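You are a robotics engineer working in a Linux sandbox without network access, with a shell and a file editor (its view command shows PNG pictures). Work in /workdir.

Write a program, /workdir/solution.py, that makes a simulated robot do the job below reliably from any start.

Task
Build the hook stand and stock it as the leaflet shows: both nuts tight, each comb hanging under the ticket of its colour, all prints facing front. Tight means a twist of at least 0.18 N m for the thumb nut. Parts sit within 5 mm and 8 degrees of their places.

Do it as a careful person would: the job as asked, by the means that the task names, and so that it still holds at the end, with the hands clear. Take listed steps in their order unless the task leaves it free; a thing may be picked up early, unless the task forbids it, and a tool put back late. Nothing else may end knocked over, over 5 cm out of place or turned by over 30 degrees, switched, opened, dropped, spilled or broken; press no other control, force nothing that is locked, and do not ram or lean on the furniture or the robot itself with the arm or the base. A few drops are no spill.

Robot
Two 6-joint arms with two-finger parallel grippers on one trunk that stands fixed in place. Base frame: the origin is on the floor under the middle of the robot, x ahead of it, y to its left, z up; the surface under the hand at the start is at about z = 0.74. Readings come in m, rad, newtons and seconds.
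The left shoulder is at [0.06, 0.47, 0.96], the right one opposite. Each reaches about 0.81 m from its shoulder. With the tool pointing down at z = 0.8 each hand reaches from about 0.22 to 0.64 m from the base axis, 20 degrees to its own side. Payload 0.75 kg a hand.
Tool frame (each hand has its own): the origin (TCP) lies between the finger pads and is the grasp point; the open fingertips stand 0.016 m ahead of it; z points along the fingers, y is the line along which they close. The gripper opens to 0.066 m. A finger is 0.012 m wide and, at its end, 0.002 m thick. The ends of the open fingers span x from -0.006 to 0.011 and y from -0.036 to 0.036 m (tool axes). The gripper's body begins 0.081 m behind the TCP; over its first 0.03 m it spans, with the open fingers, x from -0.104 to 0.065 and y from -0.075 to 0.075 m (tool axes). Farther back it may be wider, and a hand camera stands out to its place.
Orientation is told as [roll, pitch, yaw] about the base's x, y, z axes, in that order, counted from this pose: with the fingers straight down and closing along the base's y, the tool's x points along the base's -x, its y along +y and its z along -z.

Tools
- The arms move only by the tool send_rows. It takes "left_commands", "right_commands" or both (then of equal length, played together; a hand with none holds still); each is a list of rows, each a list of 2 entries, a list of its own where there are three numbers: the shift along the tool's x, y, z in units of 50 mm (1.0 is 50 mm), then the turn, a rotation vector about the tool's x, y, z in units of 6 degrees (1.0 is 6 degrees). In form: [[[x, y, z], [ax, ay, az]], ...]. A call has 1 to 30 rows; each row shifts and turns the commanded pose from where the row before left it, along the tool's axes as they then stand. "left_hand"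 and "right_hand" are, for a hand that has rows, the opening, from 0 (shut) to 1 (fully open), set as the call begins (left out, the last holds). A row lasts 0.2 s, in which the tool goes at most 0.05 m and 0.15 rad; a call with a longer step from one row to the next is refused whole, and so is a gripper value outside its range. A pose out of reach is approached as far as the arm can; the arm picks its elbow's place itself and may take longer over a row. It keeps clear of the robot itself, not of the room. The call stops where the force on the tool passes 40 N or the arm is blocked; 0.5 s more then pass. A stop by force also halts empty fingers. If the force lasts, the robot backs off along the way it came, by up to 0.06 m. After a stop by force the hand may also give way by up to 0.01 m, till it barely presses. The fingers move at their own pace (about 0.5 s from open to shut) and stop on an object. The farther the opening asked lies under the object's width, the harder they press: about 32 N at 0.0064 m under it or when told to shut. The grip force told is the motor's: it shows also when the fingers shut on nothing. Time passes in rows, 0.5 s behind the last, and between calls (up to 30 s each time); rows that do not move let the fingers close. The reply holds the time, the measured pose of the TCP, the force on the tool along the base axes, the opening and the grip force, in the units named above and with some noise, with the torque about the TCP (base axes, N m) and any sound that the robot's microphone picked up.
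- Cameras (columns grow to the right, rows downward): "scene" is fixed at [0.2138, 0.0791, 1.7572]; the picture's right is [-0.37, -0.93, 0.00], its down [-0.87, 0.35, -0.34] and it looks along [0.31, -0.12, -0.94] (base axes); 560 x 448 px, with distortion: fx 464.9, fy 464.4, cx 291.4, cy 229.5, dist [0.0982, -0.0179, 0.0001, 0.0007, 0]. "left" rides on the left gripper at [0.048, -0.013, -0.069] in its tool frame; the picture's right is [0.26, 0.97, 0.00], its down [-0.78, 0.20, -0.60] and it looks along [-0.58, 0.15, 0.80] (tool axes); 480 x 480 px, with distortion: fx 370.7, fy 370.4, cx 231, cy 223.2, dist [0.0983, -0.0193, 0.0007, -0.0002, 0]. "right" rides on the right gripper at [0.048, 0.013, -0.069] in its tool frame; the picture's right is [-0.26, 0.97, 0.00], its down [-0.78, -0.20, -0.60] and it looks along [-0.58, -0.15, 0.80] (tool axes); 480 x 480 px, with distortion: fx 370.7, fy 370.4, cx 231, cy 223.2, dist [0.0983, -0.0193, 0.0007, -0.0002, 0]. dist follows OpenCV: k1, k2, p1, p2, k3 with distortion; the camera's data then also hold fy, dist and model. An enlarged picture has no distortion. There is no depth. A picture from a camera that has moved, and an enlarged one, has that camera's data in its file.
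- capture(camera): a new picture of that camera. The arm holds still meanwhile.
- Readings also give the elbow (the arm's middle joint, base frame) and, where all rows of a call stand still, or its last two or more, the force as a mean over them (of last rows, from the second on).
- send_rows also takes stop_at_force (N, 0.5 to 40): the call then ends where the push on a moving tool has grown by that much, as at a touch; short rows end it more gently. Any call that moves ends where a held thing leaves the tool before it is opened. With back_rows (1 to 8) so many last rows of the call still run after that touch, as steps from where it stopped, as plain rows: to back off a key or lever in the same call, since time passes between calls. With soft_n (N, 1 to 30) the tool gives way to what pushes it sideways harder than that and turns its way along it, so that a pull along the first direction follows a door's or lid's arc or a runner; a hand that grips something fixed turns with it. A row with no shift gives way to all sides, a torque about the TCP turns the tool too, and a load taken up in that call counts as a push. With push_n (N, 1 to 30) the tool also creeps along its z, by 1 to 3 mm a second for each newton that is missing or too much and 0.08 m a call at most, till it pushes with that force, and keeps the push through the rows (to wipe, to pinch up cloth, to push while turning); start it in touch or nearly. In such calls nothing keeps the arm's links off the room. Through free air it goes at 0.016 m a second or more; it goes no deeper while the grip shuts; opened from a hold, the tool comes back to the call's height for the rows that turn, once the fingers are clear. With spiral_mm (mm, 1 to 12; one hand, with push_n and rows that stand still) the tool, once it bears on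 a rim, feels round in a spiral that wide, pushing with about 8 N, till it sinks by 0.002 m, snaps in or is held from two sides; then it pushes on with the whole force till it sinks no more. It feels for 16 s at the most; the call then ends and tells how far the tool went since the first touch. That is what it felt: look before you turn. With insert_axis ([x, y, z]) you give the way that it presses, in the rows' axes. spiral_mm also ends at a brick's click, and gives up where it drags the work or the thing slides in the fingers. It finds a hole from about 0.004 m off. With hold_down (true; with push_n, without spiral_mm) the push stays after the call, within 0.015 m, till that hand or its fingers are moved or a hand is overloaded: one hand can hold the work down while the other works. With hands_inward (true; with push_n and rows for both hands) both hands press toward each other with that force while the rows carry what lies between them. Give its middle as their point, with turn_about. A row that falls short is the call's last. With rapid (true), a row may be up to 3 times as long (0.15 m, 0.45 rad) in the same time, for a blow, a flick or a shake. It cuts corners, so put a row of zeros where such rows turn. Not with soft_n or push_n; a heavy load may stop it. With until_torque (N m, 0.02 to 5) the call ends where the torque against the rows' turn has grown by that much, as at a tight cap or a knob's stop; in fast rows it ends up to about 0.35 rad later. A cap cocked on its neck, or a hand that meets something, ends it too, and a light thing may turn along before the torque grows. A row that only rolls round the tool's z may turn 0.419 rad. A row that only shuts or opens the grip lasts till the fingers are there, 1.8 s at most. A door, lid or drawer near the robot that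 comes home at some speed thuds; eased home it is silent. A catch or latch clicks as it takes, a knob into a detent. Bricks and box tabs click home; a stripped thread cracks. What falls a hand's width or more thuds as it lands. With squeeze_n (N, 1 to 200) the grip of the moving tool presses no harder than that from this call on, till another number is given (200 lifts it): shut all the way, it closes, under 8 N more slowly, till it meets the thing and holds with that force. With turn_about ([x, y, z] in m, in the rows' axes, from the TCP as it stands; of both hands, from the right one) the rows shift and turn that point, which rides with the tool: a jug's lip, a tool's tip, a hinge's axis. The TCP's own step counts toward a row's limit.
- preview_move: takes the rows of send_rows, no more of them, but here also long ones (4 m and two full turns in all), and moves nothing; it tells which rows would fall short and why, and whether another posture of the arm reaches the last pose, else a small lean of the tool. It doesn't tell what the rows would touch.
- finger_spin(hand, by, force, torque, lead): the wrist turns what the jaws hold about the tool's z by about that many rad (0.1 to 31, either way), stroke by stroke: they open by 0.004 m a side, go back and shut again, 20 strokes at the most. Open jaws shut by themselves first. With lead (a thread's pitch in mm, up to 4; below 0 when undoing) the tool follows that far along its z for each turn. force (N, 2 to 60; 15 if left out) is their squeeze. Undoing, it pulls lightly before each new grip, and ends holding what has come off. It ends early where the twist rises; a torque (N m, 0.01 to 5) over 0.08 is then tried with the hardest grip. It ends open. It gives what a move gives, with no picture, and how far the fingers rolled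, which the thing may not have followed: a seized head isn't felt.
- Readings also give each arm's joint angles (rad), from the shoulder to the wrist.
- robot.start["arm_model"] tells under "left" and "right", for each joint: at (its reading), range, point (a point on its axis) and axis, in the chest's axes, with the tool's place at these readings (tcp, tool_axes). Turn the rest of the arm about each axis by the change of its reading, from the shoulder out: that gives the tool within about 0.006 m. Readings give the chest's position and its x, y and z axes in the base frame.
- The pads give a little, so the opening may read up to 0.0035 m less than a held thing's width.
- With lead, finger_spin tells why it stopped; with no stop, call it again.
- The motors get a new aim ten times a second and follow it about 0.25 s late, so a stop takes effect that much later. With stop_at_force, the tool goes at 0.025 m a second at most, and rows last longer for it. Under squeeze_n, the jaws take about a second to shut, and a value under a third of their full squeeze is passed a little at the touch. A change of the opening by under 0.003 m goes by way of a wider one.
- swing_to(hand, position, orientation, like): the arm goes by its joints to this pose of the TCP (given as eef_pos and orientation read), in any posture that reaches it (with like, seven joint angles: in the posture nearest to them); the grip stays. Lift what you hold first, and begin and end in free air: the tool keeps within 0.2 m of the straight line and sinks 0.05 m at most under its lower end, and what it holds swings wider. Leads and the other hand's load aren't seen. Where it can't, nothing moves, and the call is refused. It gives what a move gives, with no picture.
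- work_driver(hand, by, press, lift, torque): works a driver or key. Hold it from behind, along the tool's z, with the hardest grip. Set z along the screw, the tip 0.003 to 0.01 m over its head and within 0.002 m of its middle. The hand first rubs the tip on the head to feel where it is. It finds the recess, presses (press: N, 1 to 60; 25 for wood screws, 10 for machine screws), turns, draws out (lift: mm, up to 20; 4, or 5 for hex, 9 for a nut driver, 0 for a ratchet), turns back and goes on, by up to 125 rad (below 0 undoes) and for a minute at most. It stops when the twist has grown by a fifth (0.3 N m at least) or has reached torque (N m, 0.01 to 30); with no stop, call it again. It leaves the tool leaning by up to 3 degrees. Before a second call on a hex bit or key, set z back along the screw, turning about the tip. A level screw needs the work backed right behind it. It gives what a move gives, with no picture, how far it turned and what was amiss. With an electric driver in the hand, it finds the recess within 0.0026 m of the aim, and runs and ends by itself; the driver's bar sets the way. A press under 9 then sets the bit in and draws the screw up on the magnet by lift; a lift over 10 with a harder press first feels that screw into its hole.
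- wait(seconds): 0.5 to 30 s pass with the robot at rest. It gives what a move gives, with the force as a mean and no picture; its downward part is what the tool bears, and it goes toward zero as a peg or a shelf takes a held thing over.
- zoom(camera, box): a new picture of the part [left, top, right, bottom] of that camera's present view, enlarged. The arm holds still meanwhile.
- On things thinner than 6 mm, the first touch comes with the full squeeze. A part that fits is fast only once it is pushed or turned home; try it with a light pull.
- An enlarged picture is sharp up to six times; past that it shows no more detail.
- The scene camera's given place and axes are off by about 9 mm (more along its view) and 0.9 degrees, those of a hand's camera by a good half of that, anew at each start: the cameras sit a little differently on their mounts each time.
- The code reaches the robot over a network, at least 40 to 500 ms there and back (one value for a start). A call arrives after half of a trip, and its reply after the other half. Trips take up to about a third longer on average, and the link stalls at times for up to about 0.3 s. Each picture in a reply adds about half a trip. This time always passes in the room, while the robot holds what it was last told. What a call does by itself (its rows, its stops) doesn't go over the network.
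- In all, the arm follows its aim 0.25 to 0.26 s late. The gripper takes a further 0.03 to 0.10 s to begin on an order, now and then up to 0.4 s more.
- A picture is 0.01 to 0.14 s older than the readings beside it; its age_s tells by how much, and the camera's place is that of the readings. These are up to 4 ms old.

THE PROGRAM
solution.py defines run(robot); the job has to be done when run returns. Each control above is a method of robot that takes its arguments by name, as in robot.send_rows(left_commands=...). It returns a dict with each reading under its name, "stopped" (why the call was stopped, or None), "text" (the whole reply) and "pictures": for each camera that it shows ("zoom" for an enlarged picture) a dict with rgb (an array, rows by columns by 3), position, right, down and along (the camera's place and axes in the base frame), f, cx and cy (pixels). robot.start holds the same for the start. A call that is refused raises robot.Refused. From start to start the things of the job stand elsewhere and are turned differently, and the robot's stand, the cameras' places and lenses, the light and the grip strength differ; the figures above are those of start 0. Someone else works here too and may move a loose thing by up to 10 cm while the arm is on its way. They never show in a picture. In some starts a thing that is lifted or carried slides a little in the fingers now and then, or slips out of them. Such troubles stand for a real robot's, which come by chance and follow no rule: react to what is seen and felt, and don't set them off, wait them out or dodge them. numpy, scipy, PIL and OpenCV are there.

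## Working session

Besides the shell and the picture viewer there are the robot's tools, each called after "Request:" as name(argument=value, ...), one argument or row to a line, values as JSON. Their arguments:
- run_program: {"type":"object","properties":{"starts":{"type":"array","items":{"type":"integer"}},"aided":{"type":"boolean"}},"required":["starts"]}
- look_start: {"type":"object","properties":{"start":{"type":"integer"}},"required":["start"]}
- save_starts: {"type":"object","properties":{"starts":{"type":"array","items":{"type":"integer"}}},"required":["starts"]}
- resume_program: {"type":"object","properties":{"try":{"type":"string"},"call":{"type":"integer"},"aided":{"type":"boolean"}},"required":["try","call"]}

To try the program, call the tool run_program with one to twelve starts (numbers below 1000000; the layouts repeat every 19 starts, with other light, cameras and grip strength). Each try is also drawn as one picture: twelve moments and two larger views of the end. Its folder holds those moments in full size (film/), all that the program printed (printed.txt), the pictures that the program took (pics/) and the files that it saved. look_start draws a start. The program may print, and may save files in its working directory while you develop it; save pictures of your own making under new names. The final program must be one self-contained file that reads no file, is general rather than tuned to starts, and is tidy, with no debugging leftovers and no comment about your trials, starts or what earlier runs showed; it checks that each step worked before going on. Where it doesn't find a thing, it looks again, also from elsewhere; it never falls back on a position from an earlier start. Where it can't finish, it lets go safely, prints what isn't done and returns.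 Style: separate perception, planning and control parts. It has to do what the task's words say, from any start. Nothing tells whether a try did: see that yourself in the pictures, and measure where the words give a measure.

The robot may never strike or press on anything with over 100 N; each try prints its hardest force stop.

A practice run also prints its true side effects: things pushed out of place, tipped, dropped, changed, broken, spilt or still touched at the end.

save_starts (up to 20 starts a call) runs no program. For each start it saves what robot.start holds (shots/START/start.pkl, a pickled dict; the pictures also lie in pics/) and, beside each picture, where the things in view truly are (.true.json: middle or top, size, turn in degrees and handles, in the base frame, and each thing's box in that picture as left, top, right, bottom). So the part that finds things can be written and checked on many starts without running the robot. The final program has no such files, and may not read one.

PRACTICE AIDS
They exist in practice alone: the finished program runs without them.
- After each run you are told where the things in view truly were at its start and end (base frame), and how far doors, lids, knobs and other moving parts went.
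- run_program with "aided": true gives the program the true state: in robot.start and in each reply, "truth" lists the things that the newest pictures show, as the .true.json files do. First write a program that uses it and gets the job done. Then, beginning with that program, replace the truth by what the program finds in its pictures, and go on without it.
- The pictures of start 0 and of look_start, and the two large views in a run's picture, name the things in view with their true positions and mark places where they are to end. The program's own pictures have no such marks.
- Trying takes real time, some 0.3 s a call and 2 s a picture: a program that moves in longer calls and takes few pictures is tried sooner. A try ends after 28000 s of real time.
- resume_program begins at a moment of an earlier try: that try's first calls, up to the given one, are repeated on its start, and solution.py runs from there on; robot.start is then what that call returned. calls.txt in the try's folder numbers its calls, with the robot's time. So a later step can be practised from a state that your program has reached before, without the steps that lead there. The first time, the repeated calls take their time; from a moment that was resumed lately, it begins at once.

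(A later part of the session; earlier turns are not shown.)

Request:
run_program(
  starts=[242,261,280,299,305,307,312,314,320,311,321,319],
  aided=true,
)

```text
start 242: the program ran to its end; ended at 16 s after 9 calls; force stops 0; side effects: none; picture: runs/053_start242/film.png
truly, at the start (base frame, m): hook stand base middle [0.518, 0.08, 0.762], turned 88.0 degrees; upright middle [0.605, 0.345, 0.829], turned -90.0 degrees; upright middle [0.605, 0.405, 0.829], turned -90.0 degrees; dotted back panel middle [0.47, 0.48, 0.812], turned 0.0 degrees; hook bar middle [0.292, 0.094, 0.751], turned 90.0 degrees; display hook middle [0.384, -0.133, 0.779], turned -90.0 degrees; green comb middle [0.597, -0.235, 0.801], turned -90.0 degrees; green ticket middle [0.415, 0.34, 0.766], turned -90.0 degrees; display hook middle [0.384, -0.185, 0.779], turned -90.0 degrees; pink comb middle [0.517, -0.155, 0.801], turned -90.0 degrees; pink ticket middle [0.495, 0.34, 0.766], turned -90.0 degrees; display hook middle [0.384, -0.237, 0.779], turned -90.0 degrees; orange comb middle [0.597, -0.155, 0.801], turned -90.0 degrees; orange ticket middle [0.415, 0.41, 0.766], turned -90.0 degrees; display hook middle [0.384, -0.289, 0.779], turned -90.0 degrees; purple comb middle [0.517, -0.235, 0.801], turned -90.0 degrees
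truly, at the end (base frame, m): hook stand base middle [0.518, 0.08, 0.762], turned 88.0 degrees; upright middle [0.605, 0.345, 0.829], turned -90.0 degrees; upright middle [0.605, 0.405, 0.829], turned -90.0 degrees; dotted back panel middle [0.47, 0.48, 0.812], turned 0.0 degrees; hook bar middle [0.292, 0.094, 0.751], turned 90.0 degrees; display hook middle [0.384, -0.133, 0.779], turned -90.0 degrees; green comb middle [0.597, -0.235, 0.801], turned -90.0 degrees; green ticket middle [0.415, 0.34, 0.766], turned -90.0 degrees; display hook middle [0.384, -0.185, 0.779], turned -90.0 degrees; pink comb middle [0.517, -0.155, 0.801], turned -90.0 degrees; pink ticket middle [0.495, 0.34, 0.766], turned -90.0 degrees; display hook middle [0.384, -0.237, 0.779], turned -90.0 degrees; orange comb middle [0.597, -0.155, 0.801], turned -90.0 degrees; orange ticket middle [0.415, 0.41, 0.766], turned -90.0 degrees; display hook middle [0.384, -0.289, 0.779], turned -90.0 degrees; purple comb middle [0.517, -0.235, 0.801], turned -90.0 degrees
SURVEY base y179 t0 d4; bar y-63 t179 d4; nut y69 t0 d0; nut y23 t0 d0

start 261: the program ran to its end; ended at 13 s after 9 calls; force stops 0; side effects: none; picture: runs/053_start261/film.png
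truly, at the start (base frame, m): hook stand base middle [0.518, 0.08, 0.762], turned 88.0 degrees; upright middle [0.605, 0.345, 0.829], turned -90.0 degrees; upright middle [0.605, 0.405, 0.829], turned -90.0 degrees; dotted back panel middle [0.47, 0.48, 0.812], turned 0.0 degrees; hook bar middle [0.292, 0.094, 0.751], turned 90.0 degrees; display hook middle [0.384, -0.133, 0.779], turned -90.0 degrees; green comb middle [0.597, -0.235, 0.801], turned -90.0 degrees; green ticket middle [0.415, 0.34, 0.766], turned -90.0 degrees; display hook middle [0.384, -0.185, 0.779], turned -90.0 degrees; pink comb middle [0.517, -0.155, 0.801], turned -90.0 degrees; pink ticket middle [0.495, 0.34, 0.766], turned -90.0 degrees; display hook middle [0.384, -0.237, 0.779], turned -90.0 degrees; orange comb middle [0.597, -0.155, 0.801], turned -90.0 degrees; orange ticket middle [0.415, 0.41, 0.766], turned -90.0 degrees; display hook middle [0.384, -0.289, 0.779], turned -90.0 degrees; purple comb middle [0.517, -0.235, 0.801], turned -90.0 degrees
truly, at the end (base frame, m): hook stand base middle [0.518, 0.08, 0.762], turned 88.0 degrees; upright middle [0.605, 0.345, 0.829], turned -90.0 degrees; upright middle [0.605, 0.405, 0.829], turned -90.0 degrees; dotted back panel middle [0.47, 0.48, 0.812], turned 0.0 degrees; hook bar middle [0.292, 0.094, 0.751], turned 90.0 degrees; display hook middle [0.384, -0.133, 0.779], turned -90.0 degrees; green comb middle [0.597, -0.235, 0.801], turned -90.0 degrees; green ticket middle [0.415, 0.34, 0.766], turned -90.0 degrees; display hook middle [0.384, -0.185, 0.779], turned -90.0 degrees; pink comb middle [0.517, -0.155, 0.801], turned -90.0 degrees; pink ticket middle [0.495, 0.34, 0.766], turned -90.0 degrees; display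 hook middle [0.384, -0.237, 0.779], turned -90.0 degrees; orange comb middle [0.597, -0.155, 0.801], turned -90.0 degrees; orange ticket middle [0.415, 0.41, 0.766], turned -90.0 degrees; display hook middle [0.384, -0.289, 0.779], turned -90.0 degrees; purple comb middle [0.517, -0.235, 0.801], turned -90.0 degrees
SURVEY base y177 t0 d5; bar y-1 t0 d7; nut y113 t0 d0; nut y65 t0 d0

start 280: the program ran to its end; ended at 15 s after 9 calls; force stops 0; side effects: none; picture: runs/053_start280/film.png
truly, at the start (base frame, m): hook stand base middle [0.518, 0.08, 0.762], turned 88.0 degrees; upright middle [0.605, 0.345, 0.829], turned -90.0 degrees; upright middle [0.605, 0.405, 0.829], turned -90.0 degrees; dotted back panel middle [0.47, 0.48, 0.812], turned 0.0 degrees; hook bar middle [0.292, 0.094, 0.751], turned 90.0 degrees; display hook middle [0.384, -0.133, 0.779], turned -90.0 degrees; green comb middle [0.597, -0.235, 0.801], turned -90.0 degrees; green ticket middle [0.415, 0.34, 0.766], turned -90.0 degrees; display hook middle [0.384, -0.185, 0.779], turned -90.0 degrees; pink comb middle [0.517, -0.155, 0.801], turned -90.0 degrees; pink ticket middle [0.495, 0.34, 0.766], turned -90.0 degrees; display hook middle [0.384, -0.237, 0.779], turned -90.0 degrees; orange comb middle [0.597, -0.155, 0.801], turned -90.0 degrees; orange ticket middle [0.415, 0.41, 0.766], turned -90.0 degrees; display hook middle [0.384, -0.289, 0.779], turned -90.0 degrees; purple comb middle [0.517, -0.235, 0.801], turned -90.0 degrees
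truly, at the end (base frame, m): hook stand base middle [0.518, 0.08, 0.762], turned 88.0 degrees; upright middle [0.605, 0.345, 0.829], turned -90.0 degrees; upright middle [0.605, 0.405, 0.829], turned -90.0 degrees; dotted back panel middle [0.47, 0.48, 0.812], turned 0.0 degrees; hook bar middle [0.292, 0.094, 0.751], turned 90.0 degrees; display hook middle [0.384, -0.133, 0.779], turned -90.0 degrees; green comb middle [0.597, -0.235, 0.801], turned -90.0 degrees; green ticket middle [0.415, 0.34, 0.766], turned -90.0 degrees; display hook middle [0.384, -0.185, 0.779], turned -90.0 degrees; pink comb middle [0.517, -0.155, 0.801], turned -90.0 degrees; pink ticket middle [0.495, 0.34, 0.766], turned -90.0 degrees; display hook middle [0.384, -0.237, 0.779], turned -90.0 degrees; orange comb middle [0.597, -0.155, 0.801], turned -90.0 degrees; orange ticket middle [0.415, 0.41, 0.766], turned -90.0 degrees; display hook middle [0.384, -0.289, 0.779], turned -90.0 degrees; purple comb middle [0.517, -0.235, 0.801], turned -90.0 degrees
SURVEY base y177 t0 d7; bar y-1 t0 d10; nut y69 t0 d0; nut y21 t0 d0

start 299: the program ran to its end; ended at 12 s after 9 calls; force stops 0; side effects: none; picture: runs/053_start299/film.png
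truly, at the start (base frame, m): hook stand base middle [0.518, 0.08, 0.762], turned 88.0 degrees; upright middle [0.605, 0.345, 0.829], turned -90.0 degrees; upright middle [0.605, 0.405, 0.829], turned -90.0 degrees; dotted back panel middle [0.47, 0.48, 0.812], turned 0.0 degrees; hook bar middle [0.292, 0.094, 0.751], turned 90.0 degrees; display hook middle [0.384, -0.133, 0.779], turned -90.0 degrees; green comb middle [0.597, -0.235, 0.801], turned -90.0 degrees; green ticket middle [0.415, 0.34, 0.766], turned -90.0 degrees; display hook middle [0.384, -0.185, 0.779], turned -90.0 degrees; pink comb middle [0.517, -0.155, 0.801], turned -90.0 degrees; pink ticket middle [0.495, 0.34, 0.766], turned -90.0 degrees; display hook middle [0.384, -0.237, 0.779], turned -90.0 degrees; orange comb middle [0.597, -0.155, 0.801], turned -90.0 degrees; orange ticket middle [0.415, 0.41, 0.766], turned -90.0 degrees; display hook middle [0.384, -0.289, 0.779], turned -90.0 degrees; purple comb middle [0.517, -0.235, 0.801], turned -90.0 degrees
truly, at the end (base frame, m): hook stand base middle [0.518, 0.08, 0.762], turned 88.0 degrees; upright middle [0.605, 0.345, 0.829], turned -90.0 degrees; upright middle [0.605, 0.405, 0.829], turned -90.0 degrees; dotted back panel middle [0.47, 0.48, 0.812], turned 0.0 degrees; hook bar middle [0.292, 0.094, 0.751], turned 90.0 degrees; display hook middle [0.384, -0.133, 0.779], turned -90.0 degrees; green comb middle [0.597, -0.235, 0.801], turned -90.0 degrees; green ticket middle [0.415, 0.34, 0.766], turned -90.0 degrees; display hook middle [0.384, -0.185, 0.779], turned -90.0 degrees; pink comb middle [0.517, -0.155, 0.801], turned -90.0 degrees; pink ticket middle [0.495, 0.34, 0.766], turned -90.0 degrees; display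 hook middle [0.384, -0.237, 0.779], turned -90.0 degrees; orange comb middle [0.597, -0.155, 0.801], turned -90.0 degrees; orange ticket middle [0.415, 0.41, 0.766], turned -90.0 degrees; display hook middle [0.384, -0.289, 0.779], turned -90.0 degrees; purple comb middle [0.517, -0.235, 0.801], turned -90.0 degrees
SURVEY base y179 t0 d3; bar y1 t0 d4; nut y160 t0 d0; nut y22 t0 d0

start 305: the program ran to its end; ended at 12 s after 9 calls; force stops 0; side effects: none; picture: runs/053_start305/film.png
truly, at the start (base frame, m): hook stand base middle [0.464, -0.115, 0.762], turned -89.0 degrees; upright middle [0.555, 0.145, 0.829], turned -90.0 degrees; upright middle [0.555, 0.205, 0.829], turned -90.0 degrees; dotted back panel middle [0.42, 0.28, 0.812], turned 0.0 degrees; hook bar middle [0.358, -0.092, 0.751], turned 92.0 degrees; display hook middle [0.334, -0.333, 0.779], turned -90.0 degrees; green comb middle [0.547, -0.435, 0.801], turned -90.0 degrees; green ticket middle [0.365, 0.14, 0.766], turned -90.0 degrees; display hook middle [0.334, -0.385, 0.779], turned -90.0 degrees; pink comb middle [0.467, -0.355, 0.801], turned -90.0 degrees; pink ticket middle [0.445, 0.14, 0.766], turned -90.0 degrees; display hook middle [0.334, -0.437, 0.779], turned -90.0 degrees; orange comb middle [0.547, -0.355, 0.801], turned -90.0 degrees; orange ticket middle [0.365, 0.21, 0.766], turned -90.0 degrees; display hook middle [0.334, -0.489, 0.779], turned -90.0 degrees; purple comb middle [0.467, -0.435, 0.801], turned -90.0 degrees
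truly, at the end (base frame, m): hook stand base middle [0.464, -0.115, 0.762], turned -89.0 degrees; upright middle [0.555, 0.145, 0.829], turned -90.0 degrees; upright middle [0.555, 0.205, 0.829], turned -90.0 degrees; dotted back panel middle [0.42, 0.28, 0.812], turned 0.0 degrees; hook bar middle [0.358, -0.092, 0.751], turned 92.0 degrees; display hook middle [0.334, -0.333, 0.779], turned -90.0 degrees; green comb middle [0.547, -0.435, 0.801], turned -90.0 degrees; green ticket middle [0.365, 0.14, 0.766], turned -90.0 degrees; display hook middle [0.334, -0.385, 0.779], turned -90.0 degrees; pink comb middle [0.467, -0.355, 0.801], turned -90.0 degrees; pink ticket middle [0.445, 0.14, 0.766], turned -90.0 degrees; display hook middle [0.334, -0.437, 0.779], turned -90.0 degrees; orange comb middle [0.547, -0.355, 0.801], turned -90.0 degrees; orange ticket middle [0.365, 0.21, 0.766], turned -90.0 degrees; display hook middle [0.334, -0.489, 0.779], turned -90.0 degrees; purple comb middle [0.467, -0.435, 0.801], turned -90.0 degrees
SURVEY base y-1 t0 d8; bar y1 t0 d8; nut y131 t0 d0; nut y37 t0 d0

start 307: the program ran to its end; ended at 14 s after 12 calls; force stops 0; side effects: none; picture: runs/053_start307/film.png
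truly, at the start (base frame, m): hook stand base middle [0.602, -0.107, 0.762], turned -90.0 degrees; upright middle [0.655, 0.145, 0.829], turned -90.0 degrees; upright middle [0.655, 0.205, 0.829], turned -90.0 degrees; dotted back panel middle [0.52, 0.28, 0.812], turned 0.0 degrees; hook bar middle [0.454, -0.099, 0.751], turned -92.0 degrees; display hook middle [0.43, -0.287, 0.751], turned 112.0 degrees; green comb middle [0.647, -0.435, 0.801], turned -90.0 degrees; green ticket middle [0.465, 0.14, 0.766], turned -90.0 degrees; display hook middle [0.434, -0.385, 0.779], turned -90.0 degrees; pink comb middle [0.567, -0.355, 0.801], turned -90.0 degrees; pink ticket middle [0.545, 0.14, 0.766], turned -90.0 degrees; display hook middle [0.434, -0.437, 0.779], turned -90.0 degrees; orange comb middle [0.647, -0.355, 0.801], turned -90.0 degrees; orange ticket middle [0.465, 0.21, 0.766], turned -90.0 degrees; display hook middle [0.434, -0.489, 0.779], turned -90.0 degrees; purple comb middle [0.567, -0.435, 0.801], turned -90.0 degrees
truly, at the end (base frame, m): hook stand base middle [0.602, -0.107, 0.762], turned -90.0 degrees; upright middle [0.655, 0.145, 0.829], turned -90.0 degrees; upright middle [0.655, 0.205, 0.829], turned -90.0 degrees; dotted back panel middle [0.52, 0.28, 0.812], turned 0.0 degrees; hook bar middle [0.454, -0.099, 0.751], turned -92.0 degrees; display hook middle [0.43, -0.287, 0.751], turned 112.0 degrees; green comb middle [0.647, -0.435, 0.801], turned -90.0 degrees; green ticket middle [0.465, 0.14, 0.766], turned -90.0 degrees; display hook middle [0.434, -0.385, 0.779], turned -90.0 degrees; pink comb middle [0.567, -0.355, 0.801], turned -90.0 degrees; pink ticket middle [0.545, 0.14, 0.766], turned -90.0 degrees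; display hook middle [0.434, -0.437, 0.779], turned -90.0 degrees; orange comb middle [0.647, -0.355, 0.801], turned -90.0 degrees; orange ticket middle [0.465, 0.21, 0.766], turned -90.0 degrees; display hook middle [0.434, -0.489, 0.779], turned -90.0 degrees; purple comb middle [0.567, -0.435, 0.801], turned -90.0 degrees
SURVEY base y0 t0 d1; bar y-2 t0 d1; nut y100 t0 d0; nut y92 t0 d0; hook y-33 t105 d2

start 312: the program ran to its end; ended at 16 s after 8 calls; force stops 0; side effects: none; picture: runs/053_start312/film.png
truly, at the start (base frame, m): hook stand base middle [0.543, 0.086, 0.762], turned -89.0 degrees; upright middle [0.605, 0.345, 0.829], turned -90.0 degrees; upright middle [0.605, 0.405, 0.829], turned -90.0 degrees; dotted back panel middle [0.47, 0.48, 0.812], turned 0.0 degrees; hook bar middle [0.396, 0.1, 0.751], turned -91.0 degrees; display hook middle [0.384, -0.133, 0.779], turned -90.0 degrees; green comb middle [0.597, -0.235, 0.801], turned -90.0 degrees; green ticket middle [0.415, 0.34, 0.766], turned -90.0 degrees; display hook middle [0.384, -0.185, 0.779], turned -90.0 degrees; pink comb middle [0.517, -0.155, 0.801], turned -90.0 degrees; pink ticket middle [0.495, 0.34, 0.766], turned -90.0 degrees; display hook middle [0.384, -0.237, 0.779], turned -90.0 degrees; orange comb middle [0.597, -0.155, 0.801], turned -90.0 degrees; orange ticket middle [0.415, 0.41, 0.766], turned -90.0 degrees; display hook middle [0.384, -0.289, 0.779], turned -90.0 degrees; purple comb middle [0.517, -0.235, 0.801], turned -90.0 degrees
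truly, at the end (base frame, m): hook stand base middle [0.543, 0.086, 0.762], turned -89.0 degrees; upright middle [0.605, 0.345, 0.829], turned -90.0 degrees; upright middle [0.605, 0.405, 0.829], turned -90.0 degrees; dotted back panel middle [0.47, 0.48, 0.812], turned 0.0 degrees; hook bar middle [0.396, 0.1, 0.751], turned -91.0 degrees; display hook middle [0.384, -0.133, 0.779], turned -90.0 degrees; green comb middle [0.597, -0.235, 0.801], turned -90.0 degrees; green ticket middle [0.415, 0.34, 0.766], turned -90.0 degrees; display hook middle [0.384, -0.185, 0.779], turned -90.0 degrees; pink comb middle [0.517, -0.155, 0.801], turned -90.0 degrees; pink ticket middle [0.495, 0.34, 0.766], turned -90.0 degrees; display hook middle [0.384, -0.237, 0.779], turned -90.0 degrees; orange comb middle [0.597, -0.155, 0.801], turned -90.0 degrees; orange ticket middle [0.415, 0.41, 0.766], turned -90.0 degrees; display hook middle [0.384, -0.289, 0.779], turned -90.0 degrees; purple comb middle [0.517, -0.235, 0.801], turned -90.0 degrees
SURVEY base y1 t0 d2; bar y179 t0 d3; nut y54 t0 d0; nut y42 t0 d0

start 314: the program ran to its end; ended at 15 s after 9 calls; force stops 0; side effects: none; picture: runs/053_start314/film.png
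truly, at the start (base frame, m): hook stand base middle [0.549, 0.094, 0.762], turned 87.0 degrees; upright middle [0.605, 0.345, 0.829], turned -90.0 degrees; upright middle [0.605, 0.405, 0.829], turned -90.0 degrees; dotted back panel middle [0.47, 0.48, 0.812], turned 0.0 degrees; hook bar middle [0.411, 0.098, 0.751], turned -100.0 degrees; display hook middle [0.384, -0.133, 0.779], turned -90.0 degrees; green comb middle [0.597, -0.235, 0.801], turned -90.0 degrees; green ticket middle [0.415, 0.34, 0.766], turned -90.0 degrees; display hook middle [0.384, -0.185, 0.779], turned -90.0 degrees; pink comb middle [0.517, -0.155, 0.801], turned -90.0 degrees; pink ticket middle [0.495, 0.34, 0.766], turned -90.0 degrees; display hook middle [0.384, -0.237, 0.779], turned -90.0 degrees; orange comb middle [0.597, -0.155, 0.801], turned -90.0 degrees; orange ticket middle [0.415, 0.41, 0.766], turned -90.0 degrees; display hook middle [0.384, -0.289, 0.779], turned -90.0 degrees; purple comb middle [0.517, -0.235, 0.801], turned -90.0 degrees
truly, at the end (base frame, m): hook stand base middle [0.549, 0.094, 0.762], turned 87.0 degrees; upright middle [0.605, 0.345, 0.829], turned -90.0 degrees; upright middle [0.605, 0.405, 0.829], turned -90.0 degrees; dotted back panel middle [0.47, 0.48, 0.812], turned 0.0 degrees; hook bar middle [0.411, 0.098, 0.751], turned -100.0 degrees; display hook middle [0.384, -0.133, 0.779], turned -90.0 degrees; green comb middle [0.597, -0.235, 0.801], turned -90.0 degrees; green ticket middle [0.415, 0.34, 0.766], turned -90.0 degrees; display hook middle [0.384, -0.185, 0.779], turned -90.0 degrees; pink comb middle [0.517, -0.155, 0.801], turned -90.0 degrees; pink ticket middle [0.495, 0.34, 0.766], turned -90.0 degrees; display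 hook middle [0.384, -0.237, 0.779], turned -90.0 degrees; orange comb middle [0.597, -0.155, 0.801], turned -90.0 degrees; orange ticket middle [0.415, 0.41, 0.766], turned -90.0 degrees; display hook middle [0.384, -0.289, 0.779], turned -90.0 degrees; purple comb middle [0.517, -0.235, 0.801], turned -90.0 degrees
SURVEY base y178 t0 d6; bar y171 t0 d6; nut y58 t0 d0; nut y122 t0 d0

start 320: the program ran to its end; ended at 14 s after 12 calls; force stops 0; side effects: none; picture: runs/053_start320/film.png
truly, at the start (base frame, m): hook stand base middle [0.591, -0.103, 0.762], turned -92.0 degrees; upright middle [0.605, 0.145, 0.829], turned -90.0 degrees; upright middle [0.605, 0.205, 0.829], turned -90.0 degrees; dotted back panel middle [0.47, 0.28, 0.812], turned 0.0 degrees; hook bar middle [0.425, -0.1, 0.751], turned -92.0 degrees; display hook middle [0.384, -0.333, 0.779], turned -90.0 degrees; green comb middle [0.597, -0.435, 0.801], turned -90.0 degrees; green ticket middle [0.415, 0.14, 0.766], turned -90.0 degrees; display hook middle [0.384, -0.385, 0.779], turned -90.0 degrees; pink comb middle [0.517, -0.355, 0.801], turned -90.0 degrees; pink ticket middle [0.495, 0.14, 0.766], turned -90.0 degrees; display hook middle [0.405, -0.442, 0.774], turned 77.0 degrees; orange comb middle [0.597, -0.355, 0.801], turned -90.0 degrees; orange ticket middle [0.415, 0.21, 0.766], turned -90.0 degrees; display hook middle [0.384, -0.489, 0.779], turned -90.0 degrees; purple comb middle [0.517, -0.435, 0.801], turned -90.0 degrees
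truly, at the end (base frame, m): hook stand base middle [0.591, -0.103, 0.762], turned -92.0 degrees; upright middle [0.605, 0.145, 0.829], turned -90.0 degrees; upright middle [0.605, 0.205, 0.829], turned -90.0 degrees; dotted back panel middle [0.47, 0.28, 0.812], turned 0.0 degrees; hook bar middle [0.425, -0.1, 0.751], turned -92.0 degrees; display hook middle [0.384, -0.333, 0.779], turned -90.0 degrees; green comb middle [0.597, -0.435, 0.801], turned -90.0 degrees; green ticket middle [0.415, 0.14, 0.766], turned -90.0 degrees; display hook middle [0.384, -0.385, 0.779], turned -90.0 degrees; pink comb middle [0.517, -0.355, 0.801], turned -90.0 degrees; pink ticket middle [0.495, 0.14, 0.766], turned -90.0 degrees; display hook middle [0.405, -0.442, 0.774], turned 77.0 degrees; orange comb middle [0.597, -0.355, 0.801], turned -90.0 degrees; orange ticket middle [0.415, 0.21, 0.766], turned -90.0 degrees; display hook middle [0.384, -0.489, 0.779], turned -90.0 degrees; purple comb middle [0.517, -0.435, 0.801], turned -90.0 degrees
SURVEY base y-2 t0 d1; bar y-2 t0 d1; nut y87 t0 d0; nut y141 t0 d0; hook y167 t25 d2

start 311: the program ran to its end; ended at 16 s after 9 calls; force stops 0; side effects: none; picture: runs/053_start311/film.png
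truly, at the start (base frame, m): hook stand base middle [0.562, 0.025, 0.762], turned 93.0 degrees; upright middle [0.605, 0.245, 0.829], turned -90.0 degrees; upright middle [0.605, 0.305, 0.829], turned -90.0 degrees; dotted back panel middle [0.47, 0.38, 0.812], turned 0.0 degrees; hook bar middle [0.453, -0.015, 0.751], turned -91.0 degrees; display hook middle [0.384, -0.233, 0.779], turned -90.0 degrees; green comb middle [0.597, -0.335, 0.801], turned -90.0 degrees; green ticket middle [0.415, 0.24, 0.766], turned -90.0 degrees; display hook middle [0.384, -0.285, 0.779], turned -90.0 degrees; pink comb middle [0.517, -0.255, 0.801], turned -90.0 degrees; pink ticket middle [0.495, 0.24, 0.766], turned -90.0 degrees; display hook middle [0.384, -0.337, 0.779], turned -90.0 degrees; orange comb middle [0.597, -0.255, 0.801], turned -90.0 degrees; orange ticket middle [0.415, 0.31, 0.766], turned -90.0 degrees; display hook middle [0.384, -0.389, 0.779], turned -90.0 degrees; purple comb middle [0.517, -0.335, 0.801], turned -90.0 degrees
truly, at the end (base frame, m): hook stand base middle [0.562, 0.025, 0.762], turned 93.0 degrees; upright middle [0.605, 0.245, 0.829], turned -90.0 degrees; upright middle [0.605, 0.305, 0.829], turned -90.0 degrees; dotted back panel middle [0.47, 0.38, 0.812], turned 0.0 degrees; hook bar middle [0.453, -0.015, 0.751], turned -91.0 degrees; display hook middle [0.384, -0.233, 0.779], turned -90.0 degrees; green comb middle [0.597, -0.335, 0.801], turned -90.0 degrees; green ticket middle [0.415, 0.24, 0.766], turned -90.0 degrees; display hook middle [0.384, -0.285, 0.779], turned -90.0 degrees; pink comb middle [0.517, -0.255, 0.801], turned -90.0 degrees; pink ticket middle [0.495, 0.24, 0.766], turned -90.0 degrees; display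 hook middle [0.384, -0.337, 0.779], turned -90.0 degrees; orange comb middle [0.597, -0.255, 0.801], turned -90.0 degrees; orange ticket middle [0.415, 0.31, 0.766], turned -90.0 degrees; display hook middle [0.384, -0.389, 0.779], turned -90.0 degrees; purple comb middle [0.517, -0.335, 0.801], turned -90.0 degrees
SURVEY base y-178 t0 d2; bar y-1 t0 d3; nut y103 t0 d0; nut y106 t0 d0

start 321: the program ran to its end; ended at 13 s after 8 calls; force stops 0; side effects: none; picture: runs/053_start321/film.png
truly, at the start (base frame, m): hook stand base middle [0.568, 0.005, 0.762], turned 83.0 degrees; upright middle [0.605, 0.245, 0.829], turned -90.0 degrees; upright middle [0.605, 0.305, 0.829], turned -90.0 degrees; dotted back panel middle [0.47, 0.38, 0.812], turned 0.0 degrees; hook bar middle [0.422, 0.0, 0.751], turned -93.0 degrees; display hook middle [0.384, -0.233, 0.779], turned -90.0 degrees; green comb middle [0.597, -0.335, 0.801], turned -90.0 degrees; green ticket middle [0.415, 0.24, 0.766], turned -90.0 degrees; display hook middle [0.384, -0.285, 0.779], turned -90.0 degrees; pink comb middle [0.517, -0.255, 0.801], turned -90.0 degrees; pink ticket middle [0.495, 0.24, 0.766], turned -90.0 degrees; display hook middle [0.384, -0.337, 0.779], turned -90.0 degrees; orange comb middle [0.597, -0.255, 0.801], turned -90.0 degrees; orange ticket middle [0.415, 0.31, 0.766], turned -90.0 degrees; display hook middle [0.384, -0.389, 0.779], turned -90.0 degrees; purple comb middle [0.517, -0.335, 0.801], turned -90.0 degrees
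truly, at the end (base frame, m): hook stand base middle [0.568, 0.005, 0.762], turned 83.0 degrees; upright middle [0.605, 0.245, 0.829], turned -90.0 degrees; upright middle [0.605, 0.305, 0.829], turned -90.0 degrees; dotted back panel middle [0.47, 0.38, 0.812], turned 0.0 degrees; hook bar middle [0.422, 0.0, 0.751], turned -93.0 degrees; display hook middle [0.384, -0.233, 0.779], turned -90.0 degrees; green comb middle [0.597, -0.335, 0.801], turned -90.0 degrees; green ticket middle [0.415, 0.24, 0.766], turned -90.0 degrees; display hook middle [0.384, -0.285, 0.779], turned -90.0 degrees; pink comb middle [0.517, -0.255, 0.801], turned -90.0 degrees; pink ticket middle [0.495, 0.24, 0.766], turned -90.0 degrees; display hook middle [0.384, -0.337, 0.779], turned -90.0 degrees; orange comb middle [0.597, -0.255, 0.801], turned -90.0 degrees; orange ticket middle [0.415, 0.31, 0.766], turned -90.0 degrees; display hook middle [0.384, -0.389, 0.779], turned -90.0 degrees; purple comb middle [0.517, -0.335, 0.801], turned -90.0 degrees
SURVEY base y175 t0 d10; bar y-1 t0 d12; nut y131 t0 d0; nut y140 t0 d0

start 319: the program ran to its end; ended at 11 s after 11 calls; force stops 0; side effects: none; picture: runs/053_start319/film.png
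truly, at the start (base frame, m): hook stand base middle [0.594, -0.056, 0.762], turned -85.0 degrees; upright middle [0.655, 0.195, 0.829], turned -90.0 degrees; upright middle [0.655, 0.255, 0.829], turned -90.0 degrees; dotted back panel middle [0.52, 0.33, 0.812], turned 0.0 degrees; hook bar middle [0.458, -0.063, 0.751], turned -91.0 degrees; display hook middle [0.434, -0.283, 0.779], turned -90.0 degrees; green comb middle [0.647, -0.385, 0.801], turned -90.0 degrees; green ticket middle [0.465, 0.19, 0.766], turned -90.0 degrees; display hook middle [0.434, -0.335, 0.779], turned -90.0 degrees; pink comb middle [0.567, -0.305, 0.801], turned -90.0 degrees; pink ticket middle [0.545, 0.19, 0.766], turned -90.0 degrees; display hook middle [0.434, -0.387, 0.779], turned -90.0 degrees; orange comb middle [0.647, -0.305, 0.801], turned -90.0 degrees; orange ticket middle [0.465, 0.26, 0.766], turned -90.0 degrees; display hook middle [0.421, -0.518, 0.754], turned 75.0 degrees; purple comb middle [0.567, -0.385, 0.801], turned -90.0 degrees
truly, at the end (base frame, m): hook stand base middle [0.594, -0.056, 0.762], turned -85.0 degrees; upright middle [0.655, 0.195, 0.829], turned -90.0 degrees; upright middle [0.655, 0.255, 0.829], turned -90.0 degrees; dotted back panel middle [0.52, 0.33, 0.812], turned 0.0 degrees; hook bar middle [0.458, -0.063, 0.751], turned -91.0 degrees; display hook middle [0.434, -0.283, 0.779], turned -90.0 degrees; green comb middle [0.647, -0.385, 0.801], turned -90.0 degrees; green ticket middle [0.465, 0.19, 0.766], turned -90.0 degrees; display hook middle [0.434, -0.335, 0.779], turned -90.0 degrees; pink comb middle [0.567, -0.305, 0.801], turned -90.0 degrees; pink ticket middle [0.545, 0.19, 0.766], turned -90.0 degrees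; display hook middle [0.434, -0.387, 0.779], turned -90.0 degrees; orange comb middle [0.647, -0.305, 0.801], turned -90.0 degrees; orange ticket middle [0.465, 0.26, 0.766], turned -90.0 degrees; display hook middle [0.421, -0.518, 0.754], turned 75.0 degrees; purple comb middle [0.567, -0.385, 0.801], turned -90.0 degrees
SURVEY base y4 t0 d2; bar y-1 t0 d3; nut y133 t0 d0; nut y150 t0 d0; hook LOST
```

```bash
cd /workdir && cat src/b_parts.py
```

```text
# ======================================================================================
# The kit and the grippers, in millimetres. A part's x points to the stand's back, z up.
# ======================================================================================

TABLE_HEIGHT = 0.74
ROOM_GREY = np.array([150.0, 148.0, 138.0])
BLUE, STEEL, WHITE, CHROME = (62, 108, 160), (200, 203, 200), (195, 198, 194), (155, 155, 150)
HOLDER, MAT, WOOD, BOARD = (78, 80, 80), (100, 106, 108), (205, 190, 150), (250, 228, 180)
YELLOW, RED, BLACK, PAPER = (235, 205, 40), (160, 40, 36), (46, 46, 43), (235, 232, 220)
COLOURS = {"green": (25, 125, 65), "pink": (215, 105, 150), "orange": (225, 120, 45), "purple": (115, 65, 170)}
PALETTE = (BLUE, YELLOW, RED, *COLOURS.values())

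PLATE_TOP, SOCKET_TOP, GROOVE_TOP, SLOT_TOP = 14.0, 44.0, 31.6, 23.9
POST_X, POST_Y, SLOT_X = 42.8, 150.0, -61.2
POST_LENGTH, STUD_TOP, BAR_HEIGHT = 135.0, 166.0, 20.0
NUT_HEIGHT, PITCH, THREAD_TURNS = 16.3, 1.0, 6.2
SEATS = dict(zip(COLOURS, (102.0, 34.0, -34.0, -102.0)))
RIBS = (-120, -84, -52, -16, 16, 52, 84, 120)
HOOK_FLOOR, HOOK_TOP, HOOK_LEG = 2.0, 13.1, 26.9
WIRE_Z, WIRE_BEND, WIRE_TIP = -18.8, -70.0, (-83.5, 0.0, -14.3)
CARD_HEIGHT, HOLE_LOW, HOLE_TOP = 110.0, 81.0, 92.0
COMB_X = -50.0
SIGN_LEAN = 17 * DEG  # keeps the gripper's body off the combs while the sign goes in
MAT_TOP, RAIL_X, RAIL_TOP = 6.0, -0.3, 46.1

# Places in the kit's frame, which lies on the table between the two mats.
TABLE_FRONT, TABLE_END, MAT_X, MATS_Y = -165, -500, (-110, 214.2), ((200.3, 405), (-414.7, -210.4))
UPRIGHT_HOLDERS = ((185, 245), (185, 305))
TICKET_HOLDERS = ((-5, 240), (75, 240), (-5, 310), (75, 310))
COMB_HOLDERS = ((179.8, -335), (99.8, -255), (179.8, -255), (99.8, -335))
HOOK_HOLDERS = (-233, -285, -337, -389)
PANEL_HOLDER, SIGN_HOLDER = (50, 380), (-85, 275)


def base_shape():
    plate = Solid([(x * (72.5 - cut), y * (170 - cut), z) for x in (-1, 1) for y in (-1, 1)
                   for cut, z in ((0.6, 2.5), (0, 3.1), (0, PLATE_TOP - 1.2), (1.2, PLATE_TOP))], BLUE)
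    solids = [plate, box(span(58), span(155), (0, 2.5), BLACK, edges=False)]
    for y in (POST_Y, -POST_Y):
        solids += pocket((POST_X, y), (10.45, 10.45), 3.8, (PLATE_TOP, SOCKET_TOP), (1.3, 2.4), BLUE)
    solids += pocket((POST_X, 0), (2.05, 135.7), 3.8, (PLATE_TOP, GROOVE_TOP), (1.2, 2.4), BLUE, ends=False)
    return Shape(solids + pocket((SLOT_X, 0), (2.4, 60.5), 3.9, (PLATE_TOP, SLOT_TOP), (1.4, 2.2), BLUE))


def bar_shape():
    ribs = [prism([(y - 1.5, 20), (y + 1.5, 20), (y + 1.5, 21.2), (y + 0.4, 23), (y - 0.4, 23), (y - 1.5, 21.2)],
                  0, span(9), STEEL) for y in RIBS]
    holes = [(circle(4.4, (0, y, BAR_HEIGHT))[::-1], UP, (30, 45, 60)) for y in (POST_Y, -POST_Y)]
    return Shape([box(span(9.9), span(164), (0, BAR_HEIGHT), BLUE)] + ribs, holes)


def nut_shape():
    angles = (np.arange(8) + 0.5) * np.pi / 4
    grip = prism(np.column_stack([np.cos(angles), np.sin(angles)]) * 14.1, 2, (4.3, NUT_HEIGHT), RED, smooth=np.pi)
    return Shape([grip, rod((0, 0, 0), (0, 0, 4.3), 9, RED)],
                 [(circle(3.2, (0, 0, NUT_HEIGHT), 8)[::-1], UP, (50, 25, 22))])


def hook_shape():
    legs = [prism([(side * 13.4, 0), (side * 10.4, 0), (side * 10.4, 3 - drop), (side * 12.4, -drop),
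                   (side * 13.4, -drop)], 1, span(14), WHITE) for side, drop in ((-1, HOOK_LEG), (1, 12))]
    bend = WIRE_BEND, 0, WIRE_Z
    wire = [rod((-13.4, 0, WIRE_Z), bend, 1.9, CHROME), rod(bend, WIRE_TIP, 1.9, CHROME)]
    return Shape([box(span(13.4), span(14), (0, HOOK_FLOOR), WHITE)] + legs + wire
                 + pocket((0, 0), (1.9, 10.4), 3.4, (HOOK_FLOOR, HOOK_TOP), (1.25, 2.15), WHITE))


def comb_shape(colour):
    card, knee = span(1.15), HOLE_TOP - 3
    solids = [box(card, span(26), (0, HOLE_LOW), colour), box(card, span(26), (HOLE_TOP, CARD_HEIGHT), colour),
              box((-5, -1.15), span(15), (12, 71), colour, edges=False)]
    for side in (-1, 1):
        solids.append(box(card, (side * 5.5, side * 26), (HOLE_LOW, knee), colour))
        solids.append(prism([(side * 26, knee), (side * 5.5, knee), (side * 2.5, HOLE_TOP), (side * 26, HOLE_TOP)],
                            0, card, colour))
    return Shape(solids)


def ticket_shape(colour):
    return Shape([box(span(1.4), span(23), (13.7, 41), colour), box(span(1.4), span(10), (0, 13.7), colour)])


def holder(middle, half, wall, top):
    return pocket(middle, half, wall, (MAT_TOP, top), (0.01, 0.01), HOLDER)


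def left_mat_shape():
    solids = [box(MAT_X, MATS_Y[0], (0, MAT_TOP), MAT)]
    for middle in UPRIGHT_HOLDERS:
        solids += holder(middle, (11.2, 11.2), 2.8, 26)
    for middle in TICKET_HOLDERS:
        solids += holder(middle, (2.2, 11.2), 2.7, 16.1)
    return Shape(solids + holder(SIGN_HOLDER, (2.4, 61), 2.9, 15.8) + holder(PANEL_HOLDER, (132.2, 1.9), 2.8, 32))


def right_mat_shape():
    solids = [box(MAT_X, MATS_Y[1], (0, MAT_TOP), MAT),
              box(span(9.5, RAIL_X), (-406.6, -215.3), (MAT_TOP, RAIL_TOP - 0.6), HOLDER)]
    for middle in COMB_HOLDERS:
        solids += holder(middle, (1.8, 27.2), 2.7, 21.2)
    return Shape(solids)


def finger_shape(side):
    """One finger in the tool's axes, with its tip's inner face at y = 0."""
    blade = Solid([(x, side * y, 16) for x in (-1.3, 8.7) for y in (-0.1, 1.3)]
                  + [(x, side * y, -28) for x in (-17.2, 17.4) for y in (4.4, 21.1)], BLACK)
    neck = Solid([(x, side * y, -28) for x in (-17.2, 17.4) for y in (4.4, 21.1)]
                 + [(x, side * y, -40) for x in (-22.5, 27) for y in (5.5, 26)], BLACK, edges=False)
    return Shape([blade, neck, box((-26, 27), (side * 5.5, side * 26), (-70, -40), BLACK, edges=False)])


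def hand_shape(side):
    plain = {"colour": BLACK, "edges": False}
    return Shape([box((-21, 20), span(76), (-102, -68), **plain), box((-30, 30), span(42), (-102, -68), **plain),
                  box((-36, 22), span(22), (-135, -80), **plain), box((-108, -36), span(23), (-138, -86), **plain),
                  box(span(33), span(33), (-215, -135), **plain), box((41, 66), span(13, -side * 16), (-94, -69), **plain)])


SHAPES = {
    "base": base_shape(), "bar": bar_shape(), "nut": nut_shape(), "hook": hook_shape(),
    "upright": Shape([box(span(9.95), span(9.95), (0, POST_LENGTH), STEEL),
                      rod((0, 0, POST_LENGTH), (0, 0, STUD_TOP - 1), 2.9, STEEL)]),
    "panel": Shape([box(span(1.5), span(131), (0, 132), BOARD)]),
    "sign": Shape([box(span(2), span(60), (0, 35.8), YELLOW)]),
    **{f"{name} comb": comb_shape(colour) for name, colour in COLOURS.items()},
    **{f"{name} ticket": ticket_shape(colour) for name, colour in COLOURS.items()},
    "left mat": left_mat_shape(), "right mat": right_mat_shape(),
    "left hand": hand_shape(1), "right hand": hand_shape(-1),
    "first finger": finger_shape(1), "second finger": finger_shape(-1),
    "upper arm": Shape([box((-85, 30), span(35), (-30, 335), BLACK, edges=False)]),
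    "forearm": Shape([box(span(30), span(38), (-30, 330), BLACK, edges=False)]),
    "table": Shape([box((TABLE_FRONT, 470), (TABLE_END, 1200), (-30, 0), WOOD, edges=False)]),
    "keep out": Shape([prism([(250, 0), (480, 0), (480, 290), (415, 290)], 1, (-360, 340), PAPER),
                       box((470, 520), span(900), (0, 900), PAPER), box((-200, 470), (535, 900), (0, 110), PAPER),
                       box((-200, 470), (-900, -560), (0, 110), PAPER)]),
    "head room": Shape([box(span(72), span(72), (80, 200), BLACK)]),
    "platform": Shape([box((-300, 180), span(600), (600, 835), BLACK)]),
}

X, Y = np.eye(3)[:2]
PINCH = np.array([3.2, 0.0, 11.0]) * MM

# Where the fingertips can pinch a part: the point, the line along which they close, the width there, and a cost.
Site = namedtuple("Site", "point axis width cost")
# What the job needs to know of a kind of part: its sites, the points that go in first, how many turns about z
# leave it as it is, and how much it minds being held off its balance.
Kind = namedtuple("Kind", "sites tips turns weight")
KINDS = {
    "base": Kind([Site((POST_X, y, 22), X, 11.7, 0.0) for y in (-115, -60, 0, 60, 115)]
                 + [Site((POST_X, y, 24.5), about_y(lean * DEG) @ X, 15, 1.5) for y in (-115, -60, 60, 115)
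                    for lean in (-20, 20)]
                 + [Site((SLOT_X, y, 21), X, 12.6, 0.2) for y in (-45, 0, 45)]
                 + [Site((POST_X, y, z), axis, 28.5, cost) for y in (POST_Y, -POST_Y)
                    for z, axis, cost in ((32, X, 0.0), (40.5, Y, 0.8))],
                 [(0, 170, 0), (0, -170, 0)], 1, 0.0),
    "upright": Kind([Site((0, 0, z), axis, 20, cost) for z, cost in ((122, 0.0), (100, 0.1)) for axis in (X, Y)],
                    [(0, 0, 0)], 4, 1.0),
    "panel": Kind([Site((0, y, 118), X, 3, 0.0) for y in (-50, -25, 0, 25, 50)], [(0, 131, 0), (0, -131, 0)], 1, 1.0),
    "bar": Kind([Site((0, y, 12), X, 19.8, 0.0) for y in (-34, 0, 34)], [(0, POST_Y, 0), (0, -POST_Y, 0)], 2, 1.5),
    "nut": Kind([Site((0, 0, 11.5), about_z(k * 45 * DEG) @ X, 27.5, 0.0) for k in range(4)], [(0, 0, 0)], 8, 0.0),
    "hook": Kind([Site((0, 0, -2), X, 26.8, 0.0), Site((0, 0, 9.5), Y, 27.6, 0.1)]
                 + [Site((0, y, -4), X, 26.8, 0.2) for y in (8, -8)], [(0, 14, -12), (0, -14, -12)], 1, 0.1),
    "comb": Kind([Site((0, y, 101), X, 2.3, 0.0) for y in (-15, 15)] + [Site((0, 0, 101), Y, 52, 0.6)],
                 [(0, 0, 86.5)], 1, 0.1),
    "ticket": Kind([Site((0, 0, 31), X, 2.8, 0.0), Site((0, 0, 32), Y, 46, 0.5)], [(0, 10, 0), (0, -10, 0)], 1, 0.0),
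    "sign": Kind([Site((0, y, 30), X, 4, abs(y) / 60) for y in range(-44, 45, 8)], [(0, 60, 0), (0, -60, 0)], 1, 0.2),
}
FLAT = ("panel", "comb", "ticket", "sign")


class Part(Frame):
    """A part of the kit. Its place is None while it is held or lost.

    It is seated once it was seen to sit well; a nut, once it was felt to be tight.
    """

    def __init__(self, name):
        super().__init__(name, np.eye(4), None, SHAPES[name])
        self.colour, _, self.kind = name.rpartition(" ")
        self.tips = np.array(KINDS[self.kind].tips) * MM
        self.turns = [at(yaw=360 * k / KINDS[self.kind].turns) for k in range(KINDS[self.kind].turns)]
        self.place, self.seated = None, False
        self.lies = []
        for T in sorted(self.shape.resting_poses(), key=tilt_of):
            if all((T @ turn)[2, :3] @ known[2, :3] < 0.99 for known in self.lies for turn in self.turns):
                self.lies.append(T)

    @property
    def tight(self):
        return self.kind == "nut" and self.seated


class Missing(Trouble):
    def __init__(self, part):
        super().__init__(f"the {part.name} is not where it should be")
        self.part = part


class Moved(Trouble):
    """A part was found a little way off, so the move has to be planned anew."""


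class Place:
    """Where a part can sit. Its way leads from the seat into free air, in the parent's axes.

    The part is caught as long as it is less than depth along that way; play is its room there, against a slot's.
    It may be let go or turned once it is less than enough along the way.
    Where the hand cannot bring a part all the way, rest is the place that it slips into when it is let go.
    """

    def __init__(self, parent, seat, depth=0.0, way=None, colour="", play=1.0, rest=None, enough=None):
        self.parent, self.seat, self.depth, self.colour, self.play = parent, seat, depth * MM, colour, play
        self.rest, self.enough = rest, (enough or min(3, depth / 4)) * MM
        self.way = np.array([(0, 0, 0), *(way or [(0, 0, depth + 20)])]) * MM
        self.marks = np.append(0, np.cumsum(np.linalg.norm(np.diff(self.way, axis=0), axis=1)))
        self.length = self.marks[-1]

    def offset(self, distance):
        """The shift from the seat at this distance along the way, in the base's axes."""
        shift = np.array([np.interp(distance, self.marks, axis) for axis in self.way.T])
        return self.parent.world[:3, :3] @ (shift + min(distance, 0) * unit(self.way[1]))

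    def pose(self, distance=0.0):
        return shifted(self.parent.world @ self.seat, self.offset(distance))

    def turned(self, seat):
        """The same place for a part that sits in it like this."""
        place = copy.copy(self)
        place.seat = seat
        return place

    def progress(self, part):
        """How far along the way the part's tips are."""
        tip, distances = part.tips.mean(0), np.arange(-0.01, self.length, 0.25 * MM)
        shift = self.parent.world[:3, :3].T @ (apply(part.world, tip) - apply(self.pose(), tip))
        way = np.column_stack([np.interp(distances, self.marks, axis) for axis in self.way.T])
        way += np.minimum(distances, 0)[:, None] * unit(self.way[1])
        return distances[np.linalg.norm(way - shift, axis=1).argmin()]

    def misfit(self, part):
        """Distance and angle between a part and the seat, in the best of its equal turns."""
        seats = [self.pose() @ turn for turn in part.turns]
        turn, seat = min(((gap_between(seat, part.world)[1], seat) for seat in seats), key=lambda entry: entry[0])
        points = part.tips if part.kind == "comb" else np.vstack([part.tips, part.shape.middle])
        return np.linalg.norm(apply(seat, points) - apply(part.world, points), axis=1).max(), turn

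    def holds(self, part, slack=1.0):
        """Whether a part sits here as it should. A ticket or sign leans on a hidden foot, so its top is enough."""
        if part.kind == "nut":
            return part.tight
        shift, turn = self.misfit(part)
        rise = abs(part.world[2, 3] - self.pose()[2, 3])
        fits = shift < 4 * MM * slack and turn < 6 * DEG * slack
        if part.kind in ("ticket", "sign"):
            height = part.shape.high[2]
            tops = part.tips + UP * height
            sway = np.linalg.norm(apply(part.world, tops) - apply(self.pose(), tops), axis=1).max()
            fits = shift < 4 * MM * slack and min(turn, sway / height) < 7.5 * DEG * slack
        return bool(fits and rise < 2.5 * MM * slack)


class World:
    """The table with the kit on it, as far as it is known."""
    NAMES = ["base", "upright", "upright", "panel", "bar", "nut", "nut", "hook", "hook", "hook", "hook",
             *(f"{colour} {kind}" for kind in ("comb", "ticket") for colour in COLOURS), "sign"]
    STEPS = ["base", "upright", "panel", "bar", "nut", "hook", "comb", "ticket", "sign"]

    def __init__(self):
        self.table = Frame("table", pose(UP * TABLE_HEIGHT), None, SHAPES["table"])
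        self.mats = [Frame(name, np.eye(4), self.table, SHAPES[name]) for name in ("left mat", "right mat")]
        self.bounds = [Frame("keep out", np.eye(4), self.table, SHAPES["keep out"]),
                       Frame("platform", np.eye(4), None, SHAPES["platform"])]
        self.parts = [Part(name) for name in self.NAMES]
        self.base = self.parts[0]

    def of_kind(self, kind):
        return [part for part in self.parts if part.kind == kind]

    def known(self):
        return [part for part in self.parts if all(link.parent for link in part.chain() if link in self.parts)]

    def things(self):
        """All that has a known place and can be seen."""
        return [self.table] + self.mats + self.known()

    def load(self, carrier):
        return [part for part in self.parts if part.parent is carrier]

    def burden(self, part):
        """The parts that have to come off before this one can be taken out."""
        above = {"upright": "bar", "panel": "bar", "bar": "nut"}.get(part.kind) if part.parent is self.base else None
        return self.load(part) + [other for other in self.of_kind(above) if self.on_stand(other)]

    def on_stand(self, part):
        return self.base in part.chain()[1:]

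    def ground(self, point):
        """The height of the table, mat or base plate under a point."""
        x, y, _ = apply(inv(self.table.world), point) / MM
        height = MAT_TOP * any(MAT_X[0] < x < MAT_X[1] and low < y < high for low, high in MATS_Y)
        if self.base.parent and (np.abs(apply(inv(self.base.world), point)) < self.base.shape.high)[:2].all():
            height = PLATE_TOP
        return TABLE_HEIGHT + height * MM

    def put(self, part, place, T=None):
        """Notes a part's place. On the stand, its axes are those of its equal turns that face the front."""
        part.parent, part.place, part.seated = place.parent, place, False
        part.world = place.pose() if T is None else T
        if place.parent is not self.table:
            part.local = min((part.local @ turn for turn in part.turns), key=lambda local: abs(yaw_of(local)))

    def spot(self, T):
        """The place of a part that lies loose in this pose."""
        return Place(self.table, inv(self.table.world) @ T)

    def lay(self, part, T):
        self.put(part, self.spot(T))

    @staticmethod
    def settle(part):
        """A part that is seen within a hair of its seat's height rests on that seat."""
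        if part.place and part.place.depth:
            rise = part.local[2, 3] - part.place.seat[2, 3]
            part.local = shifted(part.local, -UP * rise * (abs(rise) < 2 * MM))

    def lose(self, part):
        """Notes that a part's place is unknown; only the base keeps its load."""
        for other in self.load(part) if part is not self.base else ():
            self.lose(other)
        part.parent, part.place, part.seated = None, None, False

    def holders(self, kind):
        """The places in which parts of this kind come; a hook can also wait on its rail the other way round."""
        seats, depth = {
            "upright": ([at(*spot, MAT_TOP) for spot in UPRIGHT_HOLDERS], 20),
            "panel": ([at(*PANEL_HOLDER, MAT_TOP, 90)], 26),
            "hook": ([at(RAIL_X, y, RAIL_TOP, yaw) for yaw in (0, 180) for y in HOOK_HOLDERS], 27),
            "comb": ([at(*spot, MAT_TOP) @ pose(rotation=about_y(-1.5 * DEG)) for spot in COMB_HOLDERS], 15.2),
            "ticket": ([at(*spot, MAT_TOP) for spot in TICKET_HOLDERS], 10.1),
            "sign": ([at(*SIGN_HOLDER, MAT_TOP)], 9.8),
        }.get(kind, ([], 0))
        return [Place(self.table, seat, depth) for seat in seats]

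    def targets(self, kind):
        """The places of this kind on the stand, from left to right; None where what carries them is missing."""
        base = self.base
        if kind == "sign":
            slot = Place(base, at(SLOT_X, 0, PLATE_TOP), SLOT_TOP - PLATE_TOP)
            leaning = at(SLOT_X + 0.2, 0, PLATE_TOP + 4) @ pose(rotation=about_y(-SIGN_LEAN))
            return [Place(base, leaning, 6.4, [(0, 0, 12), (-12, 0, 34)], rest=slot, enough=5.2)]
        if kind in ("upright", "panel", "bar"):
            return {
                "upright": [Place(base, at(POST_X, y, PLATE_TOP), SOCKET_TOP - PLATE_TOP) for y in (POST_Y, -POST_Y)],
                "panel": [Place(base, at(POST_X, 0, PLATE_TOP), GROOVE_TOP - PLATE_TOP, [(0, 0, 38), (-36, 0, 42)])],
                "bar": [Place(base, at(POST_X, 0, PLATE_TOP + POST_LENGTH), STUD_TOP - POST_LENGTH)],
            }[kind]
        carrier = {"nut": "upright", "hook": "bar", "comb": "hook", "ticket": "hook"}[kind]
        carriers = [place and self.sitting(place, carrier) for place in self.targets(carrier)]
        if kind == "nut":
            seat, depth = at(0, 0, POST_LENGTH + BAR_HEIGHT), STUD_TOP - POST_LENGTH - BAR_HEIGHT
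            return [upright and Place(upright, seat, depth, enough=depth - 2) for upright in carriers]
        if kind == "hook":
            way = [(0, 0, 16), (-2, 0, 24), (-2, 0, 45)]
            return [carriers[0] and Place(carriers[0], at(0, y, BAR_HEIGHT), 12, way) for y in SEATS.values()]
        if kind == "ticket":
            return [hook and Place(hook, at(0, 0, HOOK_FLOOR), HOOK_TOP - HOOK_FLOOR, colour=colour)
                    for hook, colour in zip(carriers, COLOURS)]
        seat, tip, rise = at(COMB_X, 0, WIRE_Z + 1.9 - HOLE_TOP), WIRE_TIP[0] - COMB_X, WIRE_TIP[2] - WIRE_Z
        way = [(-3, 0, 3.4), (WIRE_BEND - COMB_X, 0, 3.4), (tip, 0, 3.4 + rise), (tip - 22, 0, 3.4 + rise)]
        return [hook and Place(hook, seat, 4.6 - tip, way, colour, 2.2, enough=5.1)
                for hook, colour in zip(carriers, COLOURS)]

    def finished(self, base_pose):
        """A world like this one in which the stand is complete."""
        world = World()
        world.table.local = self.table.local
        world.lay(world.base, base_pose)
        for kind in self.STEPS[1:]:
            for part, place in zip(world.of_kind(kind), world.targets(kind)):
                world.put(part, place)
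        return world

    def sitting(self, place, kind):
        """The part of this kind that was put into a place, if any."""
        for part in self.of_kind(kind):
            if part.place and part.place.depth and part.parent is place.parent:
                if gap_between(part.place.seat, place.seat)[0] < 10 * MM:
                    return part
        return None

    def home(self, place, kind):
        """The part that fills a place as it should, if any."""
        part = self.sitting(place, kind)
        return part if part and part.seated and part.colour == place.colour else None

    def vacancies(self, kind):
        """The holders and places on the stand in which no part of this kind sits."""
        places = self.holders(kind) + (self.targets(kind) if self.base.parent and kind != "base" else [])
        return [place for place in places if place and not self.sitting(place, kind)]
```

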